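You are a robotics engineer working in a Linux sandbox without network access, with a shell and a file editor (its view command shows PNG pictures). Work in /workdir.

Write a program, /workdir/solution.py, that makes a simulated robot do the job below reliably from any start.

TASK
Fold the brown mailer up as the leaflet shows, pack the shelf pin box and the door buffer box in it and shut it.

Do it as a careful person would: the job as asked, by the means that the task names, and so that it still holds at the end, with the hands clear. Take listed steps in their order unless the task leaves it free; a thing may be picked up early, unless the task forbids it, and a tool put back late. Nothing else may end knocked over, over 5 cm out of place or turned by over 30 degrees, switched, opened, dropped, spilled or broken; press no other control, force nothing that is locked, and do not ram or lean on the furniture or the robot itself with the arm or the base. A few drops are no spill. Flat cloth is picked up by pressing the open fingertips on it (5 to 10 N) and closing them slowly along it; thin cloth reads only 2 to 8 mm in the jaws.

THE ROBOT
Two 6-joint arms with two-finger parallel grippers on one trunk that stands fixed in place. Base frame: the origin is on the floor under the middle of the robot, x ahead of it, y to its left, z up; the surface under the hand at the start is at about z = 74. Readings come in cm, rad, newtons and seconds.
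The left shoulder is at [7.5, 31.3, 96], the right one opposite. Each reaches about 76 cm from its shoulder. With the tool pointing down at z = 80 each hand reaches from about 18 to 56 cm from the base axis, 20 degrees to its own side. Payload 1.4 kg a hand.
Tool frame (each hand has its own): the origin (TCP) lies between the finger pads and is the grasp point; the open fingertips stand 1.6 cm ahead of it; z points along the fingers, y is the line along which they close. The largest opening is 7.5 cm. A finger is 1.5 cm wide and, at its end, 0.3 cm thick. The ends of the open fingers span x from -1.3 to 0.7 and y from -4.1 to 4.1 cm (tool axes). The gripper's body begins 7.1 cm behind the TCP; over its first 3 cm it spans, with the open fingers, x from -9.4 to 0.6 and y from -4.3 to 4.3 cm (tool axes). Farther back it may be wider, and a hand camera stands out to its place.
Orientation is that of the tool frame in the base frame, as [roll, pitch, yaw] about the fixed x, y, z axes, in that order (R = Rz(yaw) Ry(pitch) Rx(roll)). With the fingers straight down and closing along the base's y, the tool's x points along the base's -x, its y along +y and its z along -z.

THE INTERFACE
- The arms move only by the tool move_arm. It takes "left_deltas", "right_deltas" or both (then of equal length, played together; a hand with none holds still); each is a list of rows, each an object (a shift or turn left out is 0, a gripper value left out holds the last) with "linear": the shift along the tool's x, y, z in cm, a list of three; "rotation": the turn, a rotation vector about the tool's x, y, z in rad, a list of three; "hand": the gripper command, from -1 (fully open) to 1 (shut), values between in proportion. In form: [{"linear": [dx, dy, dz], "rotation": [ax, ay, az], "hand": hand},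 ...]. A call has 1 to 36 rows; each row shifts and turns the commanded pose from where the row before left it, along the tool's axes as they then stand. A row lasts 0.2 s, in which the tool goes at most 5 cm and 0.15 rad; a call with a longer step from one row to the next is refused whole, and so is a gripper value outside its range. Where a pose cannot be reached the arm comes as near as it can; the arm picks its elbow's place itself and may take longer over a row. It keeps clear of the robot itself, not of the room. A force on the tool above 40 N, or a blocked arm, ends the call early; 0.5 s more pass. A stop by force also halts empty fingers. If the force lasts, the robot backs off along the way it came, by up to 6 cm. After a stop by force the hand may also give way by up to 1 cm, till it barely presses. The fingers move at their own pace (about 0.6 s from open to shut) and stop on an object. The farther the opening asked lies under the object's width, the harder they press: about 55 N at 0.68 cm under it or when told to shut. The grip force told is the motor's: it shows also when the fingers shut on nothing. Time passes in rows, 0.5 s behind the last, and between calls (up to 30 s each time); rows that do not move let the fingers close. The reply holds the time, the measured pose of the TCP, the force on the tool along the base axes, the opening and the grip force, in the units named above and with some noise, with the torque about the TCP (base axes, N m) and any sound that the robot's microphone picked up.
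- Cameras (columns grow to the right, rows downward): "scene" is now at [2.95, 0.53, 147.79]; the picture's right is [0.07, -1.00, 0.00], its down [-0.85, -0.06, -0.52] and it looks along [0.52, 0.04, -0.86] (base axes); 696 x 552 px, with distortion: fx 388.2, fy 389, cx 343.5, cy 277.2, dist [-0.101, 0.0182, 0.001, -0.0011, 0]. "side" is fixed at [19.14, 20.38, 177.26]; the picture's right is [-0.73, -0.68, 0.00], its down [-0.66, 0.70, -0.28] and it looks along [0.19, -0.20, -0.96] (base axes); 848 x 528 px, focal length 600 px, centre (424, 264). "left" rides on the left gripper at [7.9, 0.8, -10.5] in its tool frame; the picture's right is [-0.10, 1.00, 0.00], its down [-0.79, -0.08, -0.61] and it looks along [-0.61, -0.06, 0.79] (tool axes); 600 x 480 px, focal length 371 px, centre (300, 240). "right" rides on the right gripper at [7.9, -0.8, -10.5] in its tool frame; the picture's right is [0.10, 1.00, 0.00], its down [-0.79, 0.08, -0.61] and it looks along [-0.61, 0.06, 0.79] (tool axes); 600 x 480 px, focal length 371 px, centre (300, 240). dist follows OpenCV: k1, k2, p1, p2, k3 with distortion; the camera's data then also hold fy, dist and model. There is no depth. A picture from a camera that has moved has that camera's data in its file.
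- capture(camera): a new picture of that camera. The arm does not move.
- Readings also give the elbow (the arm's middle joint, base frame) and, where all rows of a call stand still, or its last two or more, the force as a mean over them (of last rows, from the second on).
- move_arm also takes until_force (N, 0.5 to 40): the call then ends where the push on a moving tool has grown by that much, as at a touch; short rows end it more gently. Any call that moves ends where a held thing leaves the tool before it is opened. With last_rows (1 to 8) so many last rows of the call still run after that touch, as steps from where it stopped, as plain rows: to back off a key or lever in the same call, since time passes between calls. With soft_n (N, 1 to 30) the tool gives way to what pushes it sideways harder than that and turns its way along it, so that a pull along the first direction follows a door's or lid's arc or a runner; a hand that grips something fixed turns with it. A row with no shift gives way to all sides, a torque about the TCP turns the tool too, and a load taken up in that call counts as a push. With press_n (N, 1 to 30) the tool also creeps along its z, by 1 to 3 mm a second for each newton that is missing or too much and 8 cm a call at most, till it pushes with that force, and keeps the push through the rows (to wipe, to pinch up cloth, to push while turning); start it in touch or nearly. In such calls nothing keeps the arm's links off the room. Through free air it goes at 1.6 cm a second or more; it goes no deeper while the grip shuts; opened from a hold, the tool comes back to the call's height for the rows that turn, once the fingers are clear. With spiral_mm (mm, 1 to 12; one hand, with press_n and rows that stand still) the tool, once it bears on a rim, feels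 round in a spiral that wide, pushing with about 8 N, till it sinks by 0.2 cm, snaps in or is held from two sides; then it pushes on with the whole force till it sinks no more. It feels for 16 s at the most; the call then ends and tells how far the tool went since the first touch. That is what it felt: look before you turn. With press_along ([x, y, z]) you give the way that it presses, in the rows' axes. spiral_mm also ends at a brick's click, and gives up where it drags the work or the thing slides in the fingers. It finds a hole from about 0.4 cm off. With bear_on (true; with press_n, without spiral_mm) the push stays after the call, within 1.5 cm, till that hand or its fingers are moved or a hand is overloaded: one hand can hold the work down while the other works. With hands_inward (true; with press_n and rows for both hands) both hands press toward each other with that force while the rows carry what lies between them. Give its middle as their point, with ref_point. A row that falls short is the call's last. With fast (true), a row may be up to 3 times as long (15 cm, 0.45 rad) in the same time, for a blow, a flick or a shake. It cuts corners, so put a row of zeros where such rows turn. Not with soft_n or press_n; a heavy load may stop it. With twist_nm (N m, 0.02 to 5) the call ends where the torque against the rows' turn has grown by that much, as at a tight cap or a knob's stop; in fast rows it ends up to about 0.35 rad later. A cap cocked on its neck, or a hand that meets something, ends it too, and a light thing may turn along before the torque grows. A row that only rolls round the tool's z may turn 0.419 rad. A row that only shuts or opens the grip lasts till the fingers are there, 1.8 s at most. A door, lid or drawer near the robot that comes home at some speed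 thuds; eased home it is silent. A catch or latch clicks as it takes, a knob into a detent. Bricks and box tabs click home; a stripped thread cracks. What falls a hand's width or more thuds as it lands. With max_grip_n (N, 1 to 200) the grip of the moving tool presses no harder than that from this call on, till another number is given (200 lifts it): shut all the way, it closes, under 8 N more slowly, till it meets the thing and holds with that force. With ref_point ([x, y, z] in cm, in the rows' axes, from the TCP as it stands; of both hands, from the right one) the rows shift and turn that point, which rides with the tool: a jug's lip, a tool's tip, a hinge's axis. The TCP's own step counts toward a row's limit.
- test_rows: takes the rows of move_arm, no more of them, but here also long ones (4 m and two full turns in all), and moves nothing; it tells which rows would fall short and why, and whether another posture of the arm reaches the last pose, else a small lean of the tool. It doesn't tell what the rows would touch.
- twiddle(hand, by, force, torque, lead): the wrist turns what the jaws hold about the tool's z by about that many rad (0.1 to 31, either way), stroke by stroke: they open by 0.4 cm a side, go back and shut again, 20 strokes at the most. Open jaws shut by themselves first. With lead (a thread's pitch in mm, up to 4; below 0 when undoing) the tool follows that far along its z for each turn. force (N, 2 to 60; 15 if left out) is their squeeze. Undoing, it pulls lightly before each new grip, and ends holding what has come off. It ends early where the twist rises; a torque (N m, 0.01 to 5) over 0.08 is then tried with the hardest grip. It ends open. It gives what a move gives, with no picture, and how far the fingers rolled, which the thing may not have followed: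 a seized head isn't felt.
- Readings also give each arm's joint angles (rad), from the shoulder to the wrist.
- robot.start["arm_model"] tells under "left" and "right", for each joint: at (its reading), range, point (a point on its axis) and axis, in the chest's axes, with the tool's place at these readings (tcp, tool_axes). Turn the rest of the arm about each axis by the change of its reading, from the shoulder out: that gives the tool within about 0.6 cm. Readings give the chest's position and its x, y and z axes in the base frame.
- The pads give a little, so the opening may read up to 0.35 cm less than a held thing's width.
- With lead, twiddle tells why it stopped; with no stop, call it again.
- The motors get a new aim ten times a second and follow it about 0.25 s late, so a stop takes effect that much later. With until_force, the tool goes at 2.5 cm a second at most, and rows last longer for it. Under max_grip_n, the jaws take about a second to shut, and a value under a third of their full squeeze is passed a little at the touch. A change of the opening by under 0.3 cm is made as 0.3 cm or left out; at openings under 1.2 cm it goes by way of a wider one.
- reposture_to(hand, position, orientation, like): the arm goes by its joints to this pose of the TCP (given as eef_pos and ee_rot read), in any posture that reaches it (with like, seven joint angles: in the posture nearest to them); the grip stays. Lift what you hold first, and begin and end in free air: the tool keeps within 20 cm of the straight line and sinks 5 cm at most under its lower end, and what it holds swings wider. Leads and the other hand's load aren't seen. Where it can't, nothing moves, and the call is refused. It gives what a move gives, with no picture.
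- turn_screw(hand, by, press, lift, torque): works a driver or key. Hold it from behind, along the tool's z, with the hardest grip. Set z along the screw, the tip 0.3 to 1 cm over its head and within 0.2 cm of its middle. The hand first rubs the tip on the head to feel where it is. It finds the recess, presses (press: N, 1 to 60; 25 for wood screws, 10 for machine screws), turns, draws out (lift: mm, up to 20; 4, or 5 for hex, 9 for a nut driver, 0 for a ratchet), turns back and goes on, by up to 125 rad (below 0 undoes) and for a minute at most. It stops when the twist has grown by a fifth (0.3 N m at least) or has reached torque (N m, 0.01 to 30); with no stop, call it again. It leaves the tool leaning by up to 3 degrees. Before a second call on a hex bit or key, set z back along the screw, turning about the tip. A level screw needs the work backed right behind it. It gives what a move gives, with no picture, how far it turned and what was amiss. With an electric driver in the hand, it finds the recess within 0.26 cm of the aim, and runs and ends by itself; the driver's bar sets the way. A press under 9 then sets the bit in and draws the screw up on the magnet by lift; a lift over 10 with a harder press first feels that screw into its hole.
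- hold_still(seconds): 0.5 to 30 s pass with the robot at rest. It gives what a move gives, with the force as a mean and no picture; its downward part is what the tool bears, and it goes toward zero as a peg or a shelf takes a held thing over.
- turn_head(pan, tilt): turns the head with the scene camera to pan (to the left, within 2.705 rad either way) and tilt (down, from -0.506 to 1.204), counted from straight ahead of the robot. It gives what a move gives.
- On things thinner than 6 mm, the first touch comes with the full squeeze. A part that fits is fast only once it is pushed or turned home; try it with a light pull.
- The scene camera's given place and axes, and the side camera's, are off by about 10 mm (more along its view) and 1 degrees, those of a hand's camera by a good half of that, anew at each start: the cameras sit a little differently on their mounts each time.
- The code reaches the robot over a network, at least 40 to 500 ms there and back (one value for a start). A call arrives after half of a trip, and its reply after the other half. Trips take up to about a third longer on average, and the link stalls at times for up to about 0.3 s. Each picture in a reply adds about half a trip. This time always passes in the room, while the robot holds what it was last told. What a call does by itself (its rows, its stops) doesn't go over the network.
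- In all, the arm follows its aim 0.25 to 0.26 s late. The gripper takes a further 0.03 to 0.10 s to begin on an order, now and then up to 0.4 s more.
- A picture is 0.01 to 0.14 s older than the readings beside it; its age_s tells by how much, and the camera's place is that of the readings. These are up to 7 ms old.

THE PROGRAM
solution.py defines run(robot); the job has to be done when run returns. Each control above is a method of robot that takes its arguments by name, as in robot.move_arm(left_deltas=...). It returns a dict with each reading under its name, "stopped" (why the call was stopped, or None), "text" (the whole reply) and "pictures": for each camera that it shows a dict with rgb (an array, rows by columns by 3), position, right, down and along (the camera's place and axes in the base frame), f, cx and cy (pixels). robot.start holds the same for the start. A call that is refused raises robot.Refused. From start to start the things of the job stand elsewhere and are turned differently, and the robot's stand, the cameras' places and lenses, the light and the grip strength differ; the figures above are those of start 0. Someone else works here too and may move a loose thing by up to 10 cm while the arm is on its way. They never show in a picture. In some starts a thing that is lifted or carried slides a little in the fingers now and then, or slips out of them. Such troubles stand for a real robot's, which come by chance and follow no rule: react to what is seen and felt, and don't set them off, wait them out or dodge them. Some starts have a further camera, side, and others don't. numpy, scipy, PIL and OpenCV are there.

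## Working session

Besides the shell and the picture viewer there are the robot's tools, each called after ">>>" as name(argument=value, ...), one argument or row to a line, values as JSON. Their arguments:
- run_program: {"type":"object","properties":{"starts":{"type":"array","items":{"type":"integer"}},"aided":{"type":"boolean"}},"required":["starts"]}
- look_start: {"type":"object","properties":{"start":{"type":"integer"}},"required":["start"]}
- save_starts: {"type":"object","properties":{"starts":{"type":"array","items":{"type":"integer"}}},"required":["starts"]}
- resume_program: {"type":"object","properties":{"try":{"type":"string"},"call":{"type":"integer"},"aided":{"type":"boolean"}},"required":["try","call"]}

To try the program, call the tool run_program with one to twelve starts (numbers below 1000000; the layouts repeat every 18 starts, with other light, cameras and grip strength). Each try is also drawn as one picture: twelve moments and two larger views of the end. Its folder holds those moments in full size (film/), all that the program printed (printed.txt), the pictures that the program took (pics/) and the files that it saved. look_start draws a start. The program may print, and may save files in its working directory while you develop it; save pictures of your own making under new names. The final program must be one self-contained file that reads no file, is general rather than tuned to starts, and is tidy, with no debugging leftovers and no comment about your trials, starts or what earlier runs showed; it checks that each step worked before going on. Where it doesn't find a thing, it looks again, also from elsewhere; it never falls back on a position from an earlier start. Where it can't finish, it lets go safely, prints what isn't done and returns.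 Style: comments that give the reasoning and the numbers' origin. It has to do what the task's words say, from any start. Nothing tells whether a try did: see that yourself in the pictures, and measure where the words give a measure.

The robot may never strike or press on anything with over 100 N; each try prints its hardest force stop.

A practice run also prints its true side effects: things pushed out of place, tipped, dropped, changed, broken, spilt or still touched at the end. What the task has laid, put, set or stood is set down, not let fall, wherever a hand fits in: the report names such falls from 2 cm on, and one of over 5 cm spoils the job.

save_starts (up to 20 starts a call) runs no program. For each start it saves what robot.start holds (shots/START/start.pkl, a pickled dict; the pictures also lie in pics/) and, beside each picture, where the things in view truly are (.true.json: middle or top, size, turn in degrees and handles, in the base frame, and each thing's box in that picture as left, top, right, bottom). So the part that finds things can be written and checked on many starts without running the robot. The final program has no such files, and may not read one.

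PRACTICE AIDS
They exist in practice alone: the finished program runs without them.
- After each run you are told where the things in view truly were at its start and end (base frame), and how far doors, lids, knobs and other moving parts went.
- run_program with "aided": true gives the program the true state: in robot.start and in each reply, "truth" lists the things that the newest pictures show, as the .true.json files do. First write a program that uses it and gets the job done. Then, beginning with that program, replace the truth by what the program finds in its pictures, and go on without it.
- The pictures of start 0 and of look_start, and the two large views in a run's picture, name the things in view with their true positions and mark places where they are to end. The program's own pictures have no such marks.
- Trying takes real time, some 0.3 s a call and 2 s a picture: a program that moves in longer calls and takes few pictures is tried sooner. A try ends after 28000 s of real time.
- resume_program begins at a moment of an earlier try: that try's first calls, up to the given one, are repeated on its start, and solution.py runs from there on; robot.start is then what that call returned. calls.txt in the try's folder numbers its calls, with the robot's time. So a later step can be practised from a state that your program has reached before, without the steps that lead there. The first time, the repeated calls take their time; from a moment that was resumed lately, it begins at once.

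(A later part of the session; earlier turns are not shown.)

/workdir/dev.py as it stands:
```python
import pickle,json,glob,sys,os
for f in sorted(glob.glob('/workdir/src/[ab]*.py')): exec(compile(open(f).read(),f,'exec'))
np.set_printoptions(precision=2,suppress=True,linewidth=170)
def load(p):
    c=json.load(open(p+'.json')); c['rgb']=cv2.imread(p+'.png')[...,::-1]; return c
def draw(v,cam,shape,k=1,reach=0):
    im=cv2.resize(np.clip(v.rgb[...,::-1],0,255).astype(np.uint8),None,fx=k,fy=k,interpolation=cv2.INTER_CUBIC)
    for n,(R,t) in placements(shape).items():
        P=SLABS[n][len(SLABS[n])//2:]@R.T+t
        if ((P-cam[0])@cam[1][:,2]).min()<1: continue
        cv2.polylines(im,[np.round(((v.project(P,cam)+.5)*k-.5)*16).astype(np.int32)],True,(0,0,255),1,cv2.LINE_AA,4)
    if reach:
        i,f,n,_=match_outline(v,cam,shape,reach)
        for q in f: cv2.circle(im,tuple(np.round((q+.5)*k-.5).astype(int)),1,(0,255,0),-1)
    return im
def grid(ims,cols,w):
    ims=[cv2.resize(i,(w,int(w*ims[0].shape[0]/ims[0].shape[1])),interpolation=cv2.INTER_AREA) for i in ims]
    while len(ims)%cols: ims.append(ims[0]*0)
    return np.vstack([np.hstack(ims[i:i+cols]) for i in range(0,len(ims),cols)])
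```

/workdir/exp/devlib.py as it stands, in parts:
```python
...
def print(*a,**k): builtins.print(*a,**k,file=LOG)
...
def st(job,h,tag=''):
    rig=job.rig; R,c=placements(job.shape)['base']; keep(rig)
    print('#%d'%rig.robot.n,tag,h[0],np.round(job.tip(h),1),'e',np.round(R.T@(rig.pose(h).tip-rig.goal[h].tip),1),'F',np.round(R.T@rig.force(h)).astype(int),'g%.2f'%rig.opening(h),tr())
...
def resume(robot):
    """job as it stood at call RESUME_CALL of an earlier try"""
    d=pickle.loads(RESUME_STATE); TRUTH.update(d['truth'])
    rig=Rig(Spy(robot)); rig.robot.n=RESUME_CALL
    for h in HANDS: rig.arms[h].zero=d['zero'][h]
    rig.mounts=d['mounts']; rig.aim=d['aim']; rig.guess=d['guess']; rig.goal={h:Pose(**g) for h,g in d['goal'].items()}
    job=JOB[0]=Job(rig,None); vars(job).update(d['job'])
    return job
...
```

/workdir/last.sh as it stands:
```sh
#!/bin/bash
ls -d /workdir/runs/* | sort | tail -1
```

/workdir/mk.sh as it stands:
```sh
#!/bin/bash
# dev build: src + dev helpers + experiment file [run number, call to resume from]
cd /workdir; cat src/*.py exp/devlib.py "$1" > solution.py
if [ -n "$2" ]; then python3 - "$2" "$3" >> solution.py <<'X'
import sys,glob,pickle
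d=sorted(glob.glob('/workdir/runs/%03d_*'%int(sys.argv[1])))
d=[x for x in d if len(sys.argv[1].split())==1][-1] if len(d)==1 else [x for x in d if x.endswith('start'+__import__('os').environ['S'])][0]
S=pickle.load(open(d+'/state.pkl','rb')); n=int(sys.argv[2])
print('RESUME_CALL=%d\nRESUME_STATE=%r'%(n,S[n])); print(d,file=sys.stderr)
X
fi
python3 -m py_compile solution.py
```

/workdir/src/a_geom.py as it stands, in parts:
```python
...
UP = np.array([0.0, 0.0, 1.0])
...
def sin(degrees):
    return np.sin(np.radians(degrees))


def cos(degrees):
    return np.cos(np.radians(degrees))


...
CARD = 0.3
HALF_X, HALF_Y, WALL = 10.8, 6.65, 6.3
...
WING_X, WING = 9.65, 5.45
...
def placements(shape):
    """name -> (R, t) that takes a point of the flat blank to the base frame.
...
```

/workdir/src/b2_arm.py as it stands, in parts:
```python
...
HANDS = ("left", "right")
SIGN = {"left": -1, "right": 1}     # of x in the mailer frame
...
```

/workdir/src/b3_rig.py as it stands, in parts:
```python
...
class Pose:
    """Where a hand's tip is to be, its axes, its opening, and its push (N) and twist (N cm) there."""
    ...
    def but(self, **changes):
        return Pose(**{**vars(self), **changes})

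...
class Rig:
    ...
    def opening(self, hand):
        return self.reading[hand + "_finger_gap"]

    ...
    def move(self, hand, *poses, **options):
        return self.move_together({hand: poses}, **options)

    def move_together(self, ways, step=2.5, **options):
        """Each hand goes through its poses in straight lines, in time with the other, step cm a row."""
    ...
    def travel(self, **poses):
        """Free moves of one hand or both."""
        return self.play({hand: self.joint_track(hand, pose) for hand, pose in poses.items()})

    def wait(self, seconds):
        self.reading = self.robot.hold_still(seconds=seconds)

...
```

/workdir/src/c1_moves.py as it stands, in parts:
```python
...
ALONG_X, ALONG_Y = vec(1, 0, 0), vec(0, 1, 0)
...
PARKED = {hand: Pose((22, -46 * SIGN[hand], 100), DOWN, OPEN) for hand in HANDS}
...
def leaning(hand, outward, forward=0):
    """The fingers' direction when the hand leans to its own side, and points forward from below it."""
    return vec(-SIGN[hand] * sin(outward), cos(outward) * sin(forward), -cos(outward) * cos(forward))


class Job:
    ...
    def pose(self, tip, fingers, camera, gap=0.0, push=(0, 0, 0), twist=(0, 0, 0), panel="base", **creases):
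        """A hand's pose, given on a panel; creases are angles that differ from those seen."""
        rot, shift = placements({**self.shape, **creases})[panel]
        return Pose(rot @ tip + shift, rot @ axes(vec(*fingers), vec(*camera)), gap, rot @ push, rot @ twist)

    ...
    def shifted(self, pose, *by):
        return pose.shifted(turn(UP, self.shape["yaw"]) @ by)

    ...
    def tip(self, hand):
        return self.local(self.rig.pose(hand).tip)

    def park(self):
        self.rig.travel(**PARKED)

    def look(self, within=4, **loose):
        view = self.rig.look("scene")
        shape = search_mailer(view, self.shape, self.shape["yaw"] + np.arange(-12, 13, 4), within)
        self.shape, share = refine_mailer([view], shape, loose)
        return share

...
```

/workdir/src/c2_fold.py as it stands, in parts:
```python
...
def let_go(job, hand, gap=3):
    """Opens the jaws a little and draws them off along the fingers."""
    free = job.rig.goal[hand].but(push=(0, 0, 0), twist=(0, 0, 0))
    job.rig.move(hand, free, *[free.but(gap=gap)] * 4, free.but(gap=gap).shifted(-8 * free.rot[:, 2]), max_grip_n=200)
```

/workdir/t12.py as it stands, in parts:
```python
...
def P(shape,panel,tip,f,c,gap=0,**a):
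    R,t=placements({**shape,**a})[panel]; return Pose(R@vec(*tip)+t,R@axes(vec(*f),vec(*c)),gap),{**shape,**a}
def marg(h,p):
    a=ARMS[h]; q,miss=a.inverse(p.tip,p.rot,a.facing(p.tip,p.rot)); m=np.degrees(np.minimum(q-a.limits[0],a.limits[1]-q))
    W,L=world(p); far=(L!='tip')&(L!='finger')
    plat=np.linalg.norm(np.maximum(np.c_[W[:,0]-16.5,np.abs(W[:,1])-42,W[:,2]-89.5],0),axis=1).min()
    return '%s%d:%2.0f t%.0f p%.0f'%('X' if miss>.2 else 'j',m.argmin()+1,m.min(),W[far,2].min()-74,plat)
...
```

View /workdir/start0/pics/000_scene.png

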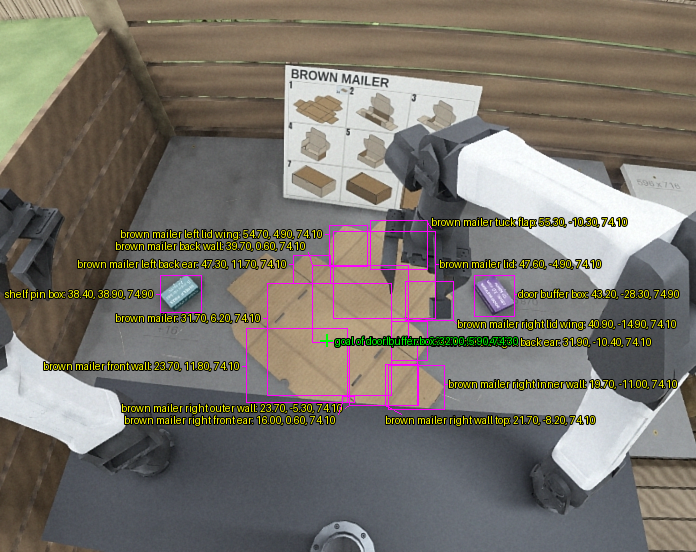

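```bash
cd /workdir && ls runs/043*/ runs/043*/pics runs/043*/film | head -60; ls pics v | head -60; cat mont.py; cat chk.py
```

```text
runs/043_start4/:
calls.txt
film
film.png
log.txt
pics
printed.txt
solution.py
state.pkl

runs/043_start4/film:
00_805s.png
01_805s.png
02_850s.png
03_850s.png
04_850s.png
05_850s.png
06_889s.png
07_889s.png
08_889s.png
09_889s.png
10_890s.png
11_890s.png

runs/043_start4/pics:
357_scene.json
357_scene.png
pics:

v:
a.png
b.png
c.png
c11.png
c34.png
c5.png
fits.pkl
m.png
import cv2,sys,numpy as np
def mont(files,out,cols=3,w=None):
    ims=[cv2.imread(f) if isinstance(f,str) else f for f in files]
    if w: ims=[cv2.resize(i,(w,int(i.shape[0]*w/i.shape[1])),interpolation=cv2.INTER_AREA) for i in ims]
    H=max(i.shape[0] for i in ims);W=max(i.shape[1] for i in ims)
    rows=(len(ims)+cols-1)//cols
    M=np.zeros((rows*H,cols*W,3),np.uint8)
    for k,i in enumerate(ims):
        M[k//cols*H:k//cols*H+i.shape[0],k%cols*W:k%cols*W+i.shape[1]]=i
    cv2.imwrite(out,M)
if __name__=='__main__':
    mont(sys.argv[4:],sys.argv[1],int(sys.argv[2]),int(sys.argv[3]))
from dev import *
ST=pickle.load(open('/workdir/shots/0/start.pkl','rb'))
ARMS={h:Arm(ST['arm_model'][h],vec(0,0,95.98)) for h in HANDS}
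def tool_points(gap):
    P=[];L=[]
    for s in (-1,1):
        for b in np.arange(0,8.8,.5):
            t=np.interp(b,[0,3.1,4.9,7.6,8.8],[.3,.8,1.5,2.7,2.7])
            for x in np.linspace(.6,-.6-.93*min(b,7.6),2+int(b)):
                for y in (0,t): P.append((x,s*(gap/2+y),-b));L.append('tip' if b<2.6 else 'finger')
    for x in np.linspace(-9.5,.5,6):
        for y in np.linspace(-4.8,4.8,6):
            for z in (-8.7,-11.7): P.append((x,y,z));L.append('body')
    for z in np.arange(-13,-29,-2.5):
        for a in range(0,360,45): P.append((-4.5+4*cos(a),4*sin(a),z));L.append('wrist')
    for t in np.linspace(0,1,5):
        for y in (-1.8,1.8):
            for z in (-10.8,-13.5): P.append((t*9.4,y,z));L.append('cam')
    return np.array(P),np.array(L)
def panel_dist(P,shape):
    out={}
    for n,(R,t) in placements(shape).items():
        Q=(P-t)@R; poly=np.array(PANELS[n][3],float); c=poly.mean(0); d=np.full(len(P),-1e9)
        for a,b in zip(poly,np.roll(poly,-1,0)):
            m=unit([(b-a)[1],-(b-a)[0]]); m*=np.sign(m@(a-c)); d=np.maximum(d,(Q[:,:2]-a)@m)
        out[n]=np.hypot(np.maximum(d,0),np.maximum(np.abs(Q[:,2]-.15)-.15,0))
    return out
def world(p):
    P,L=tool_points(p.gap); return P@p.rot.T+p.tip,L
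def check(hand,p,shape=None,other=None,tag='',skip=(),quiet=False):
    a=ARMS[hand]; q,miss=a.inverse(p.tip,p.rot,a.facing(p.tip,p.rot))
    m=np.degrees(np.minimum(q-a.limits[0],a.limits[1]-q)); P,L=world(p); far=L!='tip'
    plat=np.linalg.norm(np.maximum(np.c_[P[:,0]-16.5,np.abs(P[:,1])-42,P[:,2]-89.5],0),axis=1).min()
    s='%s miss%.1f q%s marg j%d:%.0f tab %.1f plat %.1f'%(tag,miss,np.round(np.degrees(q)).astype(int),np.argmin(m)+1,m.min(),P[far,2].min()-74,plat)
    if shape:
        D=panel_dist(P[far],shape); w=sorted((d.min(),n,L[far][d.argmin()]) for n,d in D.items() if n not in skip)[:2]
        s+=' | '+', '.join('%s/%s %.1f'%(n,l,d) for d,n,l in w)
    if other is not None:
        O,_=world(other); s+=' | hands %.1f'%np.linalg.norm(P[:,None]-O[None],axis=2).min()
    if not quiet: print(s)
    return miss,m.min()
```

```bash
cd /workdir && python3 -c "
import cv2
a=cv2.imread('runs/043_start4/pics/357_scene.png'); 
b=cv2.resize(a[60:420,180:520],None,fx=2.6,fy=2.6,interpolation=cv2.INTER_CUBIC); cv2.imwrite('v/a.png',b)"; python3 - <<'X'
import json,glob
d=json.load(open(sorted(glob.glob('/workdir/shots/4/pics/*scene*.true.json'))[0]))
for t in d if isinstance(d,list) else d.get('things',d): print(t)
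X
```

```text
{'name': 'brown mailer', 'centre': [30.3, -1.3, 74.1], 'size': [21.6, 13.3, 0.3], 'yaw': -91.0, 'tilt': 0, 'foot_top_z': [74.0, 74.3], 'box': [304, 252, 394, 306]}
{'name': 'shelf pin box', 'centre': [39.8, 30.0, 74.9], 'size': [7.0, 4.5, 1.9], 'yaw': -76.0, 'tilt': 0, 'foot_top_z': [74.0, 75.9], 'box': [210, 237, 241, 262]}
{'name': 'brown mailer inside', 'top': [30.7, -1.3, 74.3], 'size': [17.2, 10.6], 'yaw': -91.0}
{'name': 'door buffer box', 'centre': [21.1, -36.4, 74.9], 'size': [7.5, 5.0, 1.8], 'yaw': 23.0, 'tilt': 0, 'foot_top_z': [74.0, 75.8], 'box': [477, 287, 513, 314]}
{'name': 'brown mailer left outer wall', 'centre': [30.6, 12.7, 74.1], 'moves': 'turns', 'axis': [1.0, -0.03, 0.0], 'pivot': [30.5, 9.5, 74.1], 'now': 0.0, 'shut_open': [90.0, 0.0], 'box': [278, 255, 305, 307]}
{'name': 'brown mailer right outer wall', 'centre': [29.9, -15.3, 74.1], 'moves': 'turns', 'axis': [-1.0, 0.03, 0.0], 'pivot': [30.0, -12.1, 74.1], 'now': 0.0, 'shut_open': [90.0, 0.0], 'box': [389, 251, 420, 303]}
{'name': 'brown mailer left wall top', 'centre': [30.7, 16.2, 74.1], 'moves': 'turns', 'axis': [1.0, -0.03, 0.0], 'pivot': [30.7, 15.8, 74.1], 'now': 0.0, 'shut_open': [90.0, 0.0], 'box': [275, 257, 281, 305]}
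{'name': 'brown mailer right wall top', 'centre': [29.8, -18.8, 74.1], 'moves': 'turns', 'axis': [-1.0, 0.03, 0.0], 'pivot': [29.8, -18.4, 74.1], 'now': 0.0, 'shut_open': [90.0, 0.0], 'box': [415, 253, 422, 301]}
{'name': 'brown mailer left inner wall', 'centre': [30.8, 19.6, 74.1], 'handles': [[30.9, 22.0, 74.1]], 'moves': 'turns', 'axis': [1.0, -0.03, 0.0], 'pivot': [30.7, 16.5, 74.1], 'now': 0.0, 'shut_open': [90.0, 0.0], 'box': [250, 257, 278, 305]}
{'name': 'brown mailer right back ear', 'centre': [39.6, -15.0, 74.1], 'handles': [[39.1, -17.5, 74.1]], 'moves': 'turns', 'axis': [-1.0, 0.03, 0.0], 'pivot': [39.9, -12.0, 74.1], 'now': 0.0, 'shut_open': [90.0, 0.0], 'box': [386, 232, 412, 252]}
{'name': 'brown mailer left back ear', 'centre': [40.3, 12.0, 74.1], 'handles': [[39.9, 14.4, 74.1]], 'moves': 'turns', 'axis': [1.0, -0.03, 0.0], 'pivot': [40.4, 9.0, 74.1], 'now': 0.0, 'shut_open': [90.0, 0.0], 'box': [283, 234, 306, 255]}
{'name': 'brown mailer right inner wall', 'centre': [29.7, -22.2, 74.1], 'handles': [[29.7, -24.5, 74.1]], 'moves': 'turns', 'axis': [-1.0, 0.03, 0.0], 'pivot': [29.8, -19.1, 74.1], 'now': 0.0, 'shut_open': [90.0, 0.0], 'box': [417, 253, 447, 301]}
{'name': 'brown mailer left front ear', 'centre': [20.9, 12.4, 74.1], 'handles': [[21.4, 14.9, 74.1]], 'moves': 'turns', 'axis': [1.0, -0.03, 0.0], 'pivot': [20.7, 9.5, 74.1], 'now': -0.0, 'shut_open': [90.0, 0.0], 'box': [279, 307, 305, 326]}
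{'name': 'brown mailer right front ear', 'centre': [20.3, -14.5, 74.1], 'handles': [[20.6, -17.0, 74.1]], 'moves': 'turns', 'axis': [-1.0, 0.03, 0.0], 'pivot': [20.1, -11.5, 74.1], 'now': -0.0, 'shut_open': [90.0, 0.0], 'box': [393, 303, 420, 319]}
{'name': 'brown mailer back wall', 'centre': [40.1, -1.5, 74.1], 'moves': 'turns', 'axis': [-0.03, -1.0, 0.0], 'pivot': [36.9, -1.5, 74.1], 'now': -0.0, 'shut_open': [90.0, 0.0], 'box': [306, 231, 388, 255]}
{'name': 'brown mailer front wall', 'centre': [20.5, -1.0, 74.1], 'moves': 'turns', 'axis': [0.03, 1.0, 0.0], 'pivot': [23.6, -1.1, 74.1], 'now': 0.0, 'shut_open': [90.0, 0.0], 'box': [305, 303, 394, 324]}
```

View /workdir/v/a.png

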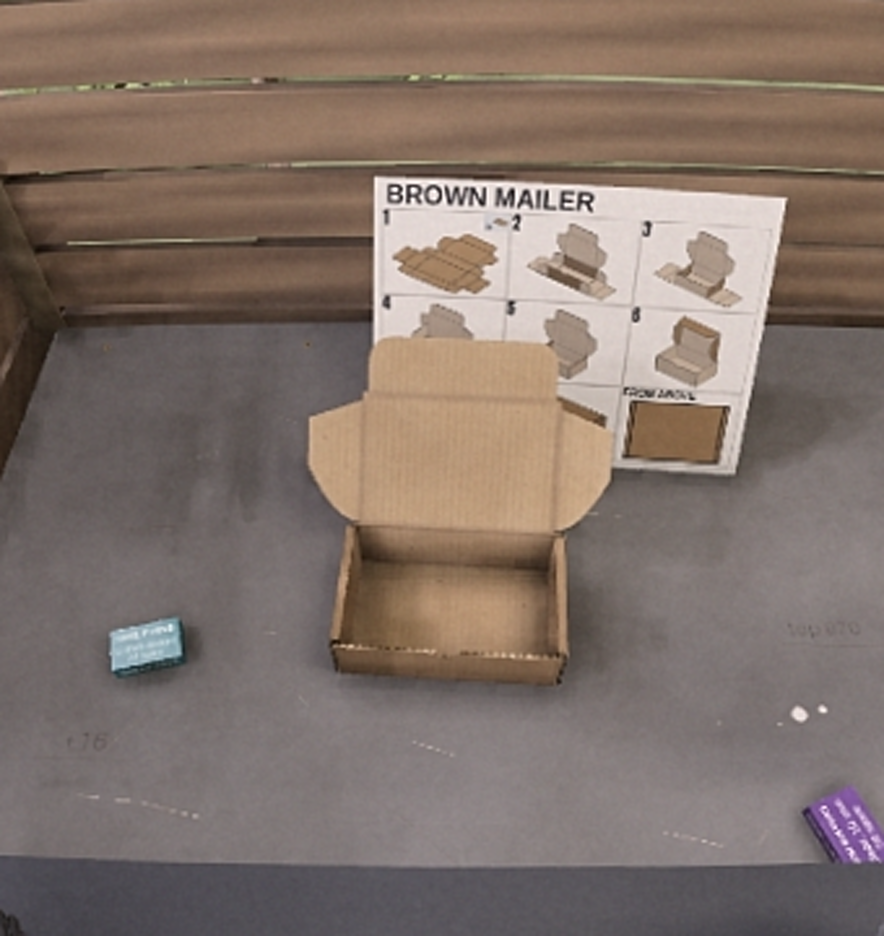

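```bash
cd /workdir && cat dev.py && cat > t14.py <<'X'
from t12 import *
for cx in (36,41):
  S=dict(x=cx,y=0,yaw=-90,back=88)
  for lid in (-44,-15):
    for be in (-20,0,15):
        o=[marg('right',P(S,'right wing',(13.4,21,.15),(-cos(be),sin(be),0),(0,-1,0),lid=lid,**{'right wing':w})[0]) for w in (0,30,60,95,120,140)]
        p=P(S,'right wing',(13.4,21,.15),(-cos(be),sin(be),0),(0,-1,0),lid=lid)[0]
        print('wing',cx,lid,be,' | '.join(o),'|| back',marg('right',p.shifted(-5*p.rot[:,2])),'in',marg('right',p.shifted(7*p.rot[:,2])))
for cx in (36,41):
  S=dict(x=cx,y=0,yaw=-90,back=88)
  for cam in (1,-1):
   for lid in (-44,-10):
    for be in (0,-25,-45):
        o=[marg('right',P(S,'tuck',(7.3,29.2,.15),(-cos(be),sin(be),0),(0,cam,0),lid=lid,tuck=t)[0]) for t in (0,40,80,115,150)]
        print('tuck',cx,cam,lid,be,' | '.join(o))
X
python3 t14.py
```

```text
import pickle,json,glob,sys,os
for f in sorted(glob.glob('/workdir/src/[ab]*.py')): exec(compile(open(f).read(),f,'exec'))
np.set_printoptions(precision=2,suppress=True,linewidth=170)
def load(p):
    c=json.load(open(p+'.json')); c['rgb']=cv2.imread(p+'.png')[...,::-1]; return c
def draw(v,cam,shape,k=1,reach=0):
    im=cv2.resize(np.clip(v.rgb[...,::-1],0,255).astype(np.uint8),None,fx=k,fy=k,interpolation=cv2.INTER_CUBIC)
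    for n,(R,t) in placements(shape).items():
        P=SLABS[n][len(SLABS[n])//2:]@R.T+t
        if ((P-cam[0])@cam[1][:,2]).min()<1: continue
        cv2.polylines(im,[np.round(((v.project(P,cam)+.5)*k-.5)*16).astype(np.int32)],True,(0,0,255),1,cv2.LINE_AA,4)
    if reach:
        i,f,n,_=match_outline(v,cam,shape,reach)
        for q in f: cv2.circle(im,tuple(np.round((q+.5)*k-.5).astype(int)),1,(0,255,0),-1)
    return im
def grid(ims,cols,w):
    ims=[cv2.resize(i,(w,int(w*ims[0].shape[0]/ims[0].shape[1])),interpolation=cv2.INTER_AREA) for i in ims]
    while len(ims)%cols: ims.append(ims[0]*0)
    return np.vstack([np.hstack(ims[i:i+cols]) for i in range(0,len(ims),cols)])
wing 36 -44 -20 X4: 0 t7 p27 | j5:34 t14 p21 | j4:59 t18 p18 | j4:40 t21 p17 | j4: 4 t18 p18 | X4: 0 t15 p20 || back X4: 2 t8 p28 in j4: 2 t6 p25
wing 36 -44 0 X4: 0 t4 p24 | j5:29 t10 p18 | j3:49 t14 p14 | j5:60 t16 p14 | j4:32 t14 p14 | X4: 0 t11 p17 || back X4: 0 t4 p24 in j5: 5 t4 p24
wing 36 -44 15 X4: 0 t2 p22 | j4:29 t7 p17 | j3:33 t10 p14 | j3:50 t12 p13 | j5:25 t10 p14 | X4: 0 t8 p15 || back X4: 0 t1 p21 in X4: 0 t3 p23
wing 36 -15 -20 j5:18 t9 p25 | j5:38 t11 p17 | j3:35 t13 p10 | j3:49 t14 p9 | j5:33 t13 p10 | X4: 0 t12 p14 || back X4: 0 t10 p26 in j5:18 t6 p24
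wing 36 -15 0 X4: 0 t5 p24 | j4:26 t7 p13 | j3:16 t9 p8 | j3:32 t9 p8 | j5:13 t9 p8 | X4: 0 t7 p10 || back X4: 0 t5 p24 in j5: 6 t5 p24
wing 36 -15 15 X4: 0 t2 p23 | X4: 0 t4 p9 | X4: 0 t5 p1 | j4: 3 t6 p1 | j5: 2 t5 p1 | X4: 0 t4 p6 || back X4: 0 t0 p23 in X4: 0 t3 p24
wing 41 -44 -20 X4: 0 t7 p32 | j5:34 t14 p26 | j4:52 t18 p23 | j4:34 t21 p22 | X4: 0 t18 p23 | X4: 0 t15 p25 || back X4: 0 t8 p33 in X4: 0 t6 p30
wing 41 -44 0 X4: 0 t4 p29 | j5:29 t10 p23 | j3:62 t14 p19 | j5:62 t16 p19 | j4:31 t14 p19 | X4: 0 t11 p22 || back X4: 0 t4 p29 in j5: 4 t4 p29
wing 41 -44 15 X4: 0 t2 p27 | j5:32 t7 p21 | j3:45 t10 p18 | j5:54 t12 p18 | j5:27 t10 p18 | X4: 0 t8 p19 || back X4: 0 t1 p26 in X4: 0 t3 p28
wing 41 -15 -20 j4: 9 t9 p30 | j5:37 t11 p22 | j3:45 t13 p15 | j5:55 t14 p14 | j5:34 t13 p15 | X4: 0 t12 p19 || back X4: 0 t10 p31 in j5:17 t6 p29
wing 41 -15 0 X4: 0 t5 p29 | j5:30 t7 p18 | j3:27 t9 p10 | j3:39 t9 p9 | j5:16 t9 p10 | X4: 0 t7 p14 || back X4: 0 t5 p29 in j5: 5 t5 p29
wing 41 -15 15 X4: 0 t2 p28 | X4: 0 t4 p14 | X4: 0 t5 p5 | j4: 7 t6 p3 | j5: 8 t5 p5 | X4: 0 t4 p11 || back X4: 0 t0 p28 in X4: 0 t3 p29
tuck 36 1 -44 0 X6: 0 t8 p28 | X6: 0 t9 p30 | X6: 0 t8 p29 | j5: 3 t9 p23 | j5: 3 t10 p23
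tuck 36 1 -44 -25 X4: 0 t11 p31 | j6:16 t13 p31 | j6:18 t11 p27 | j6:24 t10 p19 | X4: 0 t9 p18
tuck 36 1 -44 -45 X4: 0 t14 p35 | j6:17 t18 p31 | j6:18 t15 p26 | j6:23 t12 p15 | X4: 0 t7 p14
tuck 36 1 -10 0 X6: 0 t12 p23 | X6: 0 t11 p24 | j5: 4 t12 p18 | j5: 4 t14 p17 | j5: 4 t9 p19
tuck 36 1 -10 -25 j6:14 t17 p24 | j6:16 t15 p23 | j6:23 t14 p15 | X4: 0 t13 p12 | X4: 0 t5 p16
tuck 36 1 -10 -45 j6:15 t21 p26 | j6:15 t19 p23 | j6:22 t16 p12 | X4: 0 t11 p7 | X3: 0 t1 p12
tuck 36 -1 -44 0 j5: 3 t10 p30 | j5: 3 t9 p31 | j5: 4 t9 p26 | j5: 5 t12 p22 | X4: 0 t8 p22
tuck 36 -1 -44 -25 X4: 0 t14 p34 | j5:24 t15 p32 | j5:31 t14 p25 | j4:25 t13 p15 | X4: 0 t7 p14
tuck 36 -1 -44 -45 X4: 0 t17 p38 | j4: 8 t20 p33 | j6:48 t18 p25 | j4:29 t14 p11 | X4: 0 t5 p8
tuck 36 -1 -10 0 j5: 4 t13 p26 | j5: 5 t13 p23 | j5: 6 t15 p16 | X4: 0 t12 p16 | X4: 0 t6 p17
tuck 36 -1 -10 -25 j5:23 t18 p27 | j5:32 t18 p23 | j3:23 t17 p12 | X4: 0 t11 p7 | X4: 0 t1 p12
tuck 36 -1 -10 -45 j4: 7 t23 p29 | j6:52 t22 p23 | j3:21 t18 p10 | X3: 0 t9 p1 | X2: 0 t-4 p8
tuck 41 1 -44 0 X6: 0 t8 p33 | X6: 0 t9 p35 | X6: 0 t8 p34 | j5: 3 t9 p28 | j5: 3 t10 p28
tuck 41 1 -44 -25 X4: 0 t11 p36 | j6:17 t13 p36 | j6:19 t11 p32 | j6:24 t10 p24 | j4: 2 t9 p23
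tuck 41 1 -44 -45 X4: 0 t14 p40 | X4: 0 t18 p36 | j6:19 t15 p30 | j6:24 t12 p20 | X4: 0 t7 p19
tuck 41 1 -10 0 X6: 0 t12 p28 | X6: 0 t11 p28 | j5: 4 t12 p23 | j5: 4 t14 p21 | j5: 4 t9 p24
tuck 41 1 -10 -25 j6:15 t17 p29 | j6:17 t15 p27 | j6:23 t14 p19 | X4: 0 t13 p17 | X4: 0 t5 p21
tuck 41 1 -10 -45 j4: 5 t21 p31 | j6:17 t19 p27 | j6:23 t16 p16 | X4: 0 t11 p12 | X3: 0 t1 p17
tuck 41 -1 -44 0 j5: 3 t10 p35 | j5: 3 t9 p36 | j5: 3 t9 p31 | j5: 4 t12 p27 | X6: 0 t8 p27
tuck 41 -1 -44 -25 X4: 0 t14 p39 | X4:12 t15 p37 | j5:30 t14 p30 | j4:33 t13 p20 | X4: 0 t7 p19
tuck 41 -1 -44 -45 X4: 0 t17 p43 | X4: 0 t20 p38 | j6:46 t18 p29 | j4:35 t14 p15 | X4: 0 t5 p13
tuck 41 -1 -10 0 j5: 4 t13 p31 | j5: 4 t13 p27 | j5: 5 t15 p21 | X4: 0 t12 p21 | X6: 0 t6 p22
tuck 41 -1 -10 -25 j4:16 t18 p32 | j5:30 t18 p27 | j3:34 t17 p16 | X4: 0 t11 p12 | X4: 0 t1 p17
tuck 41 -1 -10 -45 X4: 0 t23 p34 | j6:49 t22 p27 | j3:31 t18 p13 | X4: 0 t9 p6 | X4: 0 t-4 p13
```

```bash
cd /workdir && cat > src/c3_lid.py <<'X'


# ---------------------------------------------------------------- the lid

def pinch(job, hand, pose, force, back=7):
    """Comes in along the open fingers and shuts them. Returns the opening that is left."""
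    rig = job.rig
    rig.travel(**{hand: pose.shifted(-back * pose.rot[:, 2])})
    rig.move(hand, pose, step=1.5)
    rig.move(hand, *[pose.but(gap=0)] * 7, max_grip_n=force)
    return rig.opening(hand)


def hold_by_front(job, hand):
    s = SIGN[hand]
    grip = job.pose((s * 5.5, -HALF_Y, 4.0), leaning(hand, 38), s * ALONG_X, 4)
    job.rig.travel(**{hand: grip.shifted(12 * UP - 7 * grip.rot[:, 2])})
    pinch(job, hand, grip, 200)
    job.rig.move(hand, grip.but(gap=0, push=-12 * UP))
    st(job,hand,'front held')


def crease_wing(job, hand):
    """Twists a wing up, then squeezes it flat on the lid, so that it stays at about a right angle."""
    rig, s, wing = job.rig, SIGN[hand], f"{hand} wing"
    fingers = (-s * cos(25), -sin(25), 0)

    def at(lid, angle, gap=0):
        return job.pose((s * 13.3, 21.3, CARD / 2), fingers, -ALONG_Y, gap, panel=wing, lid=lid, **{wing: angle})

    def astride(x, front, rear):
        return job.pose((s * (WING_X + x), 21.0, (front + rear) / 2), fingers, -ALONG_Y, front - rear, panel="lid", lid=0)

    lid, angle = job.shape["lid"], job.shape.get(wing, 0)
    pinch(job, hand, at(lid, angle, 5.5).but(rot=at(lid, max(angle, 25)).rot), 30)
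    st(job,hand,'wing held')
    for A in (((lid / 2 + 12, 30), (24, 35)), ((10, 60), (0, 90)), ((-8, 112),), ((0, 85), (0, 60))):
        rig.move(hand, *[at(*a) for a in A], step=1)
        st(job,hand,str(A))
    let_go(job, hand, 3.5)
    st(job,hand,'free')
    rig.move(hand, astride(8, 2.4, -3.6))
    rig.move(hand, astride(4, 2.4, -3.6), astride(-0.7, 2.6, -3.0), step=0.7)
    st(job,hand,'in')
    rig.move(hand, astride(-1.5, 2.6, -0.2), astride(-3, 2.2, -0.2), step=0.5)
    st(job,hand,'over')
    rig.move(hand, *[astride(-3, 0.4, 0.4)] * 8, max_grip_n=30)
    st(job,hand,'flat')
    rig.move(hand, astride(-3, 2.4, -0.6), astride(0, 3, -1), astride(7, 3, -1), max_grip_n=200)
    job.shape.update({"lid": 0, wing: 88})
    st(job,hand,'done')
X
cat > exp/i1.py <<'X'
def fmt(s): return '%.1f %.1f %.1f '%(s['x'],s['y'],s['yaw'])+' | '.join(' '.join('%.0f'%s.get(h+' '+k,0) for k in ('rim','inner','wing')) for h in HANDS)+' f%.0f b%.0f l%.0f t%.0f'%(s.get('front',0),s.get('back',0),s.get('lid',0),s.get('tuck',0))
def run(robot):
    job=resume(robot); rig=job.rig; h='left'
    job.shape.update({'left outer':90,'left rim':90,'left inner':90,'back':88,'lid':-46,'front':88,'right wing':20})
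    _,y,z=job.tip(h)
    def at(lean,gap): return job.pose((-10.4,y,z),leaning(h,lean,15),-ALONG_Y,gap)
    rig.move(h,at(6,2.6)); rig.move(h,*[at(6,0)]*6,max_grip_n=25); st(job,h,'shut')
    for a in (0,-6): rig.move(h,at(a,0),at(a,0),step=.5); st(job,h,'roll %d'%a)
    rig.move(h,at(0,0),step=.5); st(job,h,'0')
    S=dict(job.shape); R,c=placements(S)['base']; job.shape.update(x=40,y=0,yaw=-90); R2,c2=placements(job.shape)['base']
    rig.move_together({k:[Pose(R2@R.T@(g.tip-c)+c2,R2@R.T@g.rot,0,-2*UP)] for k,g in rig.goal.items()},step=.6); st(job,h,'moved')
    let_go(job,'left'); let_go(job,'right'); job.park()
    print(job.look(lid=8),fmt(job.shape)); rig.wait(.5); st(job,'left')
    hold_by_front(job,'right'); crease_wing(job,'left')
    rig.travel(left=PARKED['left']); st(job,'left','parked')
X
./mk.sh exp/i1.py 43 288 && python3 dry.py
```

```text
run:1011 n=2 fing 0.5 l/left inner
run:1011 n=6 fing 0.0 l/left outer
run:1012 n=7 fing 0.0 l/left outer
run:1012 n=7 fing 0.0 l/left rim
run:1013 n=6 fing 0.0 l/left inner
run:1015 n=5 fing 0.0 l/left inner
let_go:879<run:1016 n=9 fing 0.0 l/left rim
let_go:879<run:1016 n=9 fing 0.0 r/right rim
park:653<run:1016 n=15 marg 4.3 lj4
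pinch:889<hold_by_front:897<run:1018 n=7 fing 0.1 r/front
hold_by_front:898<run:1018 n=3 fing 0.1 r/front/workdir/runs/043_start4
Traceback (most recent call last):
  File "/workdir/dry.py", line 45, in <module>
    G['run'](Fake()); print('dry ok, about %d s'%(N[0]*.2))
    ~~~~~~~~^^^^^^^^
  File "solution.py", line 1018, in run
    hold_by_front(job,'right'); crease_wing(job,'left')
                                ~~~~~~~~~~~^^^^^^^^^^^^
  File "solution.py", line 914, in crease_wing
    pinch(job, hand, at(lid, angle, 5.5).but(rot=at(lid, max(angle, 25)).rot), 30)
    ~~~~~^^^^^^^^^^^^^^^^^^^^^^^^^^^^^^^^^^^^^^^^^^^^^^^^^^^^^^^^^^^^^^^^^^^^^^^^^
  File "solution.py", line 887, in pinch
    rig.travel(**{hand: pose.shifted(-back * pose.rot[:, 2])})
    ~~~~~~~~~~^^^^^^^^^^^^^^^^^^^^^^^^^^^^^^^^^^^^^^^^^^^^^^^^
  File "solution.py", line 452, in travel
    return self.play({hand: self.joint_track(hand, pose) for hand, pose in poses.items()})
                            ~~~~~~~~~~~~~~~~^^^^^^^^^^^^
  File "solution.py", line 446, in joint_track
    raise Trouble(f"the {hand} hand can't reach {np.round(pose.tip, 1)}")
Trouble: the left hand can't reach [53.5 19.  90. ]
```

```bash
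cd /workdir && cat > t14.py <<'X'
from t12 import *
S=dict(x=41,y=0,yaw=-90,back=88)
for lid in (-55,-42,0):
    for be in (-25,-15,-5):
        o=[]
        for w in (20,30,40):
            p=P(S,'right wing',(13.4,21,.15),(-cos(be),sin(be),0),(0,-1,0),lid=lid,**{'right wing':w})[0]
            o.append(marg('right',p)+' '+marg('right',p.shifted(-5*p.rot[:,2]))[:5])
        print('wing',lid,be,' | '.join(o))
for be in (-15,-5):
    print(be,[marg('right',P(S,'right wing',(13.4,21,.15),(-cos(be),sin(be),0),(0,-1,0),lid=l,**{'right wing':w})[0]) for l,w in ((0,30),(24,35),(10,60),(0,90),(-8,112),(-20,112))])
X
python3 t14.py
```

```text
wing -55 -25 X4: 0 t12 p31 X4: 0 | X4: 0 t14 p29 X4: 0 | j4: 5 t16 p28 X4: 0
wing -55 -15 j4:10 t11 p29 X4: 0 | j4:31 t13 p27 j4:16 | j4:39 t15 p26 j4:28
wing -55 -5 j5:19 t9 p27 j5:18 | j5:29 t11 p25 j5:27 | j5:40 t13 p24 j5:38
wing -42 -25 j4: 9 t12 p29 X4: 0 | j4:29 t14 p27 j4:16 | j4:39 t16 p25 j4:29
wing -42 -15 j5:23 t10 p27 j4:21 | j5:32 t12 p25 j5:31 | j5:43 t14 p23 j5:41
wing -42 -5 j5:19 t9 p26 j5:16 | j5:30 t10 p24 j5:26 | j5:42 t12 p22 j5:38
wing 0 -25 j5:33 t11 p23 j5:29 | j5:42 t11 p20 j5:37 | j3:38 t11 p17 j3:34
wing 0 -15 j5:25 t8 p21 j5:19 | j5:36 t8 p17 j5:29 | j3:30 t9 p13 j3:24
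wing 0 -5 j5:19 t6 p19 j5:11 | j4:19 t6 p14 j4:22 | j4:12 t6 p10 j4:11
-15 ['j5:36 t8 p17', 'X4: 0 t4 p5', 'j4: 5 t6 p4', 'j3:31 t9 p8', 'j5:29 t11 p13', 'j5:39 t14 p15']
-5 ['j4:19 t6 p14', 'X4: 0 t2 p6', 'X4: 0 t4 p1', 'j4:15 t7 p3', 'j5:21 t8 p8', 'j5:30 t11 p15']
```

```bash
cd /workdir && python3 - <<'X'
s=open('src/c3_lid.py').read()
s=s.replace('''    fingers = (-s * cos(25), -sin(25), 0)

    def at(lid, angle, gap=0):
        return job.pose((s * 13.3, 21.3, CARD / 2), fingers, -ALONG_Y, gap, panel=wing, lid=lid, **{wing: angle})
''','''
    def fingers(lid):
        slant = np.interp(lid, [-45, -10, 20], [12, 27, 38])
        return -s * cos(slant), -sin(slant), 0

    def at(lid, angle, gap=0):
        return job.pose((s * 13.3, 21.3, CARD / 2), fingers(lid), -ALONG_Y, gap, panel=wing, lid=lid, **{wing: angle})
''').replace("(front + rear) / 2), fingers, -ALONG_Y","(front + rear) / 2), fingers(0), -ALONG_Y").replace("max(angle, 25)).rot), 30)","max(angle, 30)).rot), 25, 5)")
open('src/c3_lid.py','w').write(s)
X
./mk.sh exp/i1.py 43 288 && python3 dry.py | tail -n +10
```

```text
pinch:889<hold_by_front:897<run:1021 n=7 fing 0.1 r/front
hold_by_front:898<run:1021 n=3 fing 0.1 r/front
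run:1022 n=14 marg 4.3 lj4
dry ok, about 74 s/workdir/runs/043_start4
```

>>> resume_program(
  try="043_start4",
  call=288,
  aided=true,
)

```text
start 4: the program ran to its end; ended at 968 s after 30 calls; force stops 0; side effects: spares front is still touched; picture: runs/044_start4/film.png
truly, at the start (base frame, cm): brown mailer middle [30.3, -1.3, 74.1], turned -91.0 degrees; shelf pin box middle [39.8, 30.0, 74.9], turned -76.0 degrees; brown mailer inside top [30.7, -1.3, 74.3], turned -91.0 degrees; door buffer box middle [21.1, -36.4, 74.9], turned 23.0 degrees; brown mailer left outer wall middle [30.6, 12.7, 74.1], turned to 0.0 degrees (shut 90.0, open 0.0); brown mailer right outer wall middle [29.9, -15.3, 74.1], turned to 0.0 degrees (shut 90.0, open 0.0); brown mailer left wall top middle [30.7, 16.2, 74.1], turned to 0.0 degrees (shut 90.0, open 0.0); brown mailer right wall top middle [29.8, -18.8, 74.1], turned to 0.0 degrees (shut 90.0, open 0.0); brown mailer left inner wall middle [30.8, 19.6, 74.1], turned to 0.0 degrees (shut 90.0, open 0.0); brown mailer right back ear middle [39.6, -15.0, 74.1], turned to 0.0 degrees (shut 90.0, open 0.0); brown mailer left back ear middle [40.3, 12.0, 74.1], turned to 0.0 degrees (shut 90.0, open 0.0); brown mailer right inner wall middle [29.7, -22.2, 74.1], turned to 0.0 degrees (shut 90.0, open 0.0); brown mailer left front ear middle [20.9, 12.4, 74.1], turned to -0.0 degrees (shut 90.0, open 0.0); brown mailer right front ear middle [20.3, -14.5, 74.1], turned to -0.0 degrees (shut 90.0, open 0.0); brown mailer back wall middle [40.1, -1.5, 74.1], turned to -0.0 degrees (shut 90.0, open 0.0); brown mailer front wall middle [20.5, -1.0, 74.1], turned to 0.0 degrees (shut 90.0,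 open 0.0)
truly, at the end (base frame, cm): brown mailer middle [41.9, -0.5, 74.2], turned -92.0 degrees; shelf pin box middle [39.8, 30.0, 74.9], turned -76.0 degrees; brown mailer inside top [42.3, -0.5, 74.3], turned -92.0 degrees; door buffer box middle [21.1, -36.4, 74.9], turned 23.0 degrees; brown mailer front wall middle [35.3, -0.3, 77.3], turned to 89.9 degrees (shut 90.0, open 0.0); brown mailer right inner wall middle [41.5, -10.6, 77.5], turned to 99.6 degrees (shut 90.0, open 0.0); brown mailer right wall top middle [41.5, -11.0, 80.5], turned to 79.7 degrees (shut 90.0, open 0.0); brown mailer right outer wall middle [41.5, -11.4, 77.3], turned to 89.7 degrees (shut 90.0, open 0.0); brown mailer back wall middle [48.6, -0.8, 77.3], turned to 90.0 degrees (shut 90.0, open 0.0); brown mailer right lid wing middle [47.9, -12.6, 87.2], turned to 20.5 degrees (shut 90.0, open 0.0); brown mailer lid middle [49.1, -0.8, 86.9], turned to -4.9 degrees (shut 90.0, open 0.0); brown mailer left front ear middle [38.6, 10.1, 77.2], turned to 89.6 degrees (shut 90.0, open 0.0); brown mailer left inner wall middle [42.3, 9.6, 77.5], turned to 98.3 degrees (shut 90.0, open 0.0); brown mailer left wall top middle [42.3, 10.0, 80.5], turned to 81.0 degrees (shut 90.0, open 0.0); brown mailer left outer wall middle [42.3, 10.3, 77.3], turned to 89.6 degrees (shut 90.0, open 0.0); brown mailer left back ear middle [45.9, 9.9, 77.2], turned to 89.6 degrees (shut 90.0, open 0.0)
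truly, parts that move: brown mailer left outer wall turns from 90 (shut) to 0 (open) degrees: 0 at the start, 0 to 90.4 on the way, 89.6 at the end; brown mailer right outer wall turns from 90 (shut) to 0 (open) degrees: 0 at the start, 0 to 90.4 on the way, 89.7 at the end; brown mailer left wall top turns from 90 (shut) to 0 (open) degrees: 0 at the start, 0 to 99.5 on the way, 81 at the end; brown mailer right wall top turns from 90 (shut) to 0 (open) degrees: 0 at the start, 0 to 79.8 on the way, 79.7 at the end; brown mailer left inner wall turns from 90 (shut) to 0 (open) degrees: 0 at the start, -1.3 to 107.5 on the way, 98.3 at the end; brown mailer right back ear turns from 90 (shut) to 0 (open) degrees: 0 at the start, 0 to 0 on the way, 0 at the end; brown mailer left back ear turns from 90 (shut) to 0 (open) degrees: 0 at the start, 0 to 90 on the way, 89.6 at the end; brown mailer right inner wall turns from 90 (shut) to 0 (open) degrees: 0 at the start, 0 to 100.6 on the way, 99.6 at the end
```

```bash
cd /workdir && cat $(./last.sh)/log.txt | cut -c1-200
```

```text
#290 shut l [-10.6  -0.1   3.5] e [-0.2 -0.5 -0. ] F [ 1 -1  0] g1.06 T 43.6 -0.5 -93.0 78 102 0 | 80 100 20 f88 b87 l-44 t0
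   TEXT 291 ['heard: click, click']
#291 roll 0 l [-10.5  -0.1   3.6] e [-0.1 -0.5  0.1] F [-2 -4  0] g0.90 T 43.6 -0.5 -93.0 80 100 0 | 80 100 20 f89 b88 l-44 t0
#292 roll -6 l [-10.5  -0.2   3.8] e [-0.1 -0.5  0.3] F [-6 -4  3] g0.97 T 43.6 -0.5 -93.0 81 100 0 | 80 100 20 f89 b89 l-44 t0
#293 0 l [-10.7   0.1   3.5] e [-0.3 -0.3 -0. ] F [1 4 0] g0.90 T 43.6 -0.5 -93.0 81 100 0 | 80 100 20 f89 b89 l-44 t0
#294 moved l [-10.4   0.6   3.5] e [ 0.   0.2 -0. ] F [2 4 0] g0.90 T 41.7 -0.3 -91.0 81 100 0 | 80 100 20 f89 b89 l-44 t0
0.8249534450651769 40.5 0.1 -90.0 90 90 0 | 90 90 20 f88 b88 l-52 t0
#299  l [-46.1 -18.6  26. ] e [-0.2 -0.1 -0. ] F [-1  1  0] g7.48 T 41.6 -0.3 -91.0 81 99 0 | 80 100 20 f89 b89 l-44 t0
#304 front held r [ 5.5 -6.8  4.1] e [ 0.  -0.2  0.1] F [ 0 -1 15] g0.27 T 41.6 -0.3 -91.0 81 99 0 | 80 100 20 f90 b89 l-44 t0
#307 wing held l [-12.8  12.9  12.3] e [ 0.5 -0.7  0.9] F [-3  6  3] g0.25 T 41.6 -0.3 -91.0 81 99 27 | 80 100 20 f90 b89 l-57 t0
#308 ((np.float64(-13.904316822490397), 30), (24, 35)) l [-12.9   1.7  13.2] e [-0.3 -0.1 -0.2] F [-4  4  2] g0.29 T 41.6 -0.3 -91.0 81 98 38 | 80 100 20 f90 b89 l-57 t0
#309 ((10, 60), (0, 90)) l [-9.7  2.5 13.9] e [-0. -1. -1.] F [-4 -4 -1] g0.24 T 41.8 -0.5 -92.0 81 98 89 | 80 100 20 f90 b89 l2 t0
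#310 ((-8, 112),) l [-7.8  4.1 14.4] e [ 0.5 -0.9 -0.8] F [-4 -3 -2] g0.25 T 42.0 -0.5 -92.0 81 98 112 | 80 100 20 f90 b89 l-5 t-1
#311 ((0, 85), (0, 60)) l [-11.6   3.5  14.4] e [-0.1 -0.5 -0.5] F [2 1 0] g0.24 T 41.9 -0.5 -92.0 81 98 61 | 80 100 20 f91 b89 l-1 t-1
#312 free l [-14.9  -1.8  19.3] e [-0.   0.   0.1] F [ 2  2 -1] g3.54 T 41.9 -0.5 -92.0 81 98 58 | 80 100 20 f90 b90 l-1 t-1
#314 in l [-9.5  7.4 14.1] e [-0.5 -0.1 -0.4] F [-2  5 -1] g5.74 T 41.9 -0.5 -92.0 81 98 96 | 80 100 20 f90 b90 l-6 t-1
#315 over l [-7.3  6.5 14.1] e [-0.7  0.2 -0.4] F [-2 -4  0] g2.44 T 42.0 -0.5 -92.0 81 98 138 | 80 100 20 f90 b90 l-2 t-1
#316 flat l [-7.2  7.  14.1] e [-0.5  0.1 -0.4] F [-4  2  2] g0.56 T 41.9 -0.5 -92.0 81 98 172 | 80 100 20 f90 b90 l-1 t-1
#317 done l [-16.7   6.2  14.7] e [-0.1 -0.1  0.2] F [ 2 -5  0] g3.98 T 41.9 -0.5 -92.0 81 98 94 | 80 100 20 f90 b90 l-1 t-1
#318 parked l [-46.2 -18.4  26.1] e [-0.2  0.1  0.1] F [-2  3  2] g7.48 T 41.9 -0.5 -92.0 81 98 94 | 80 100 20 f90 b90 l-5 t-1
```

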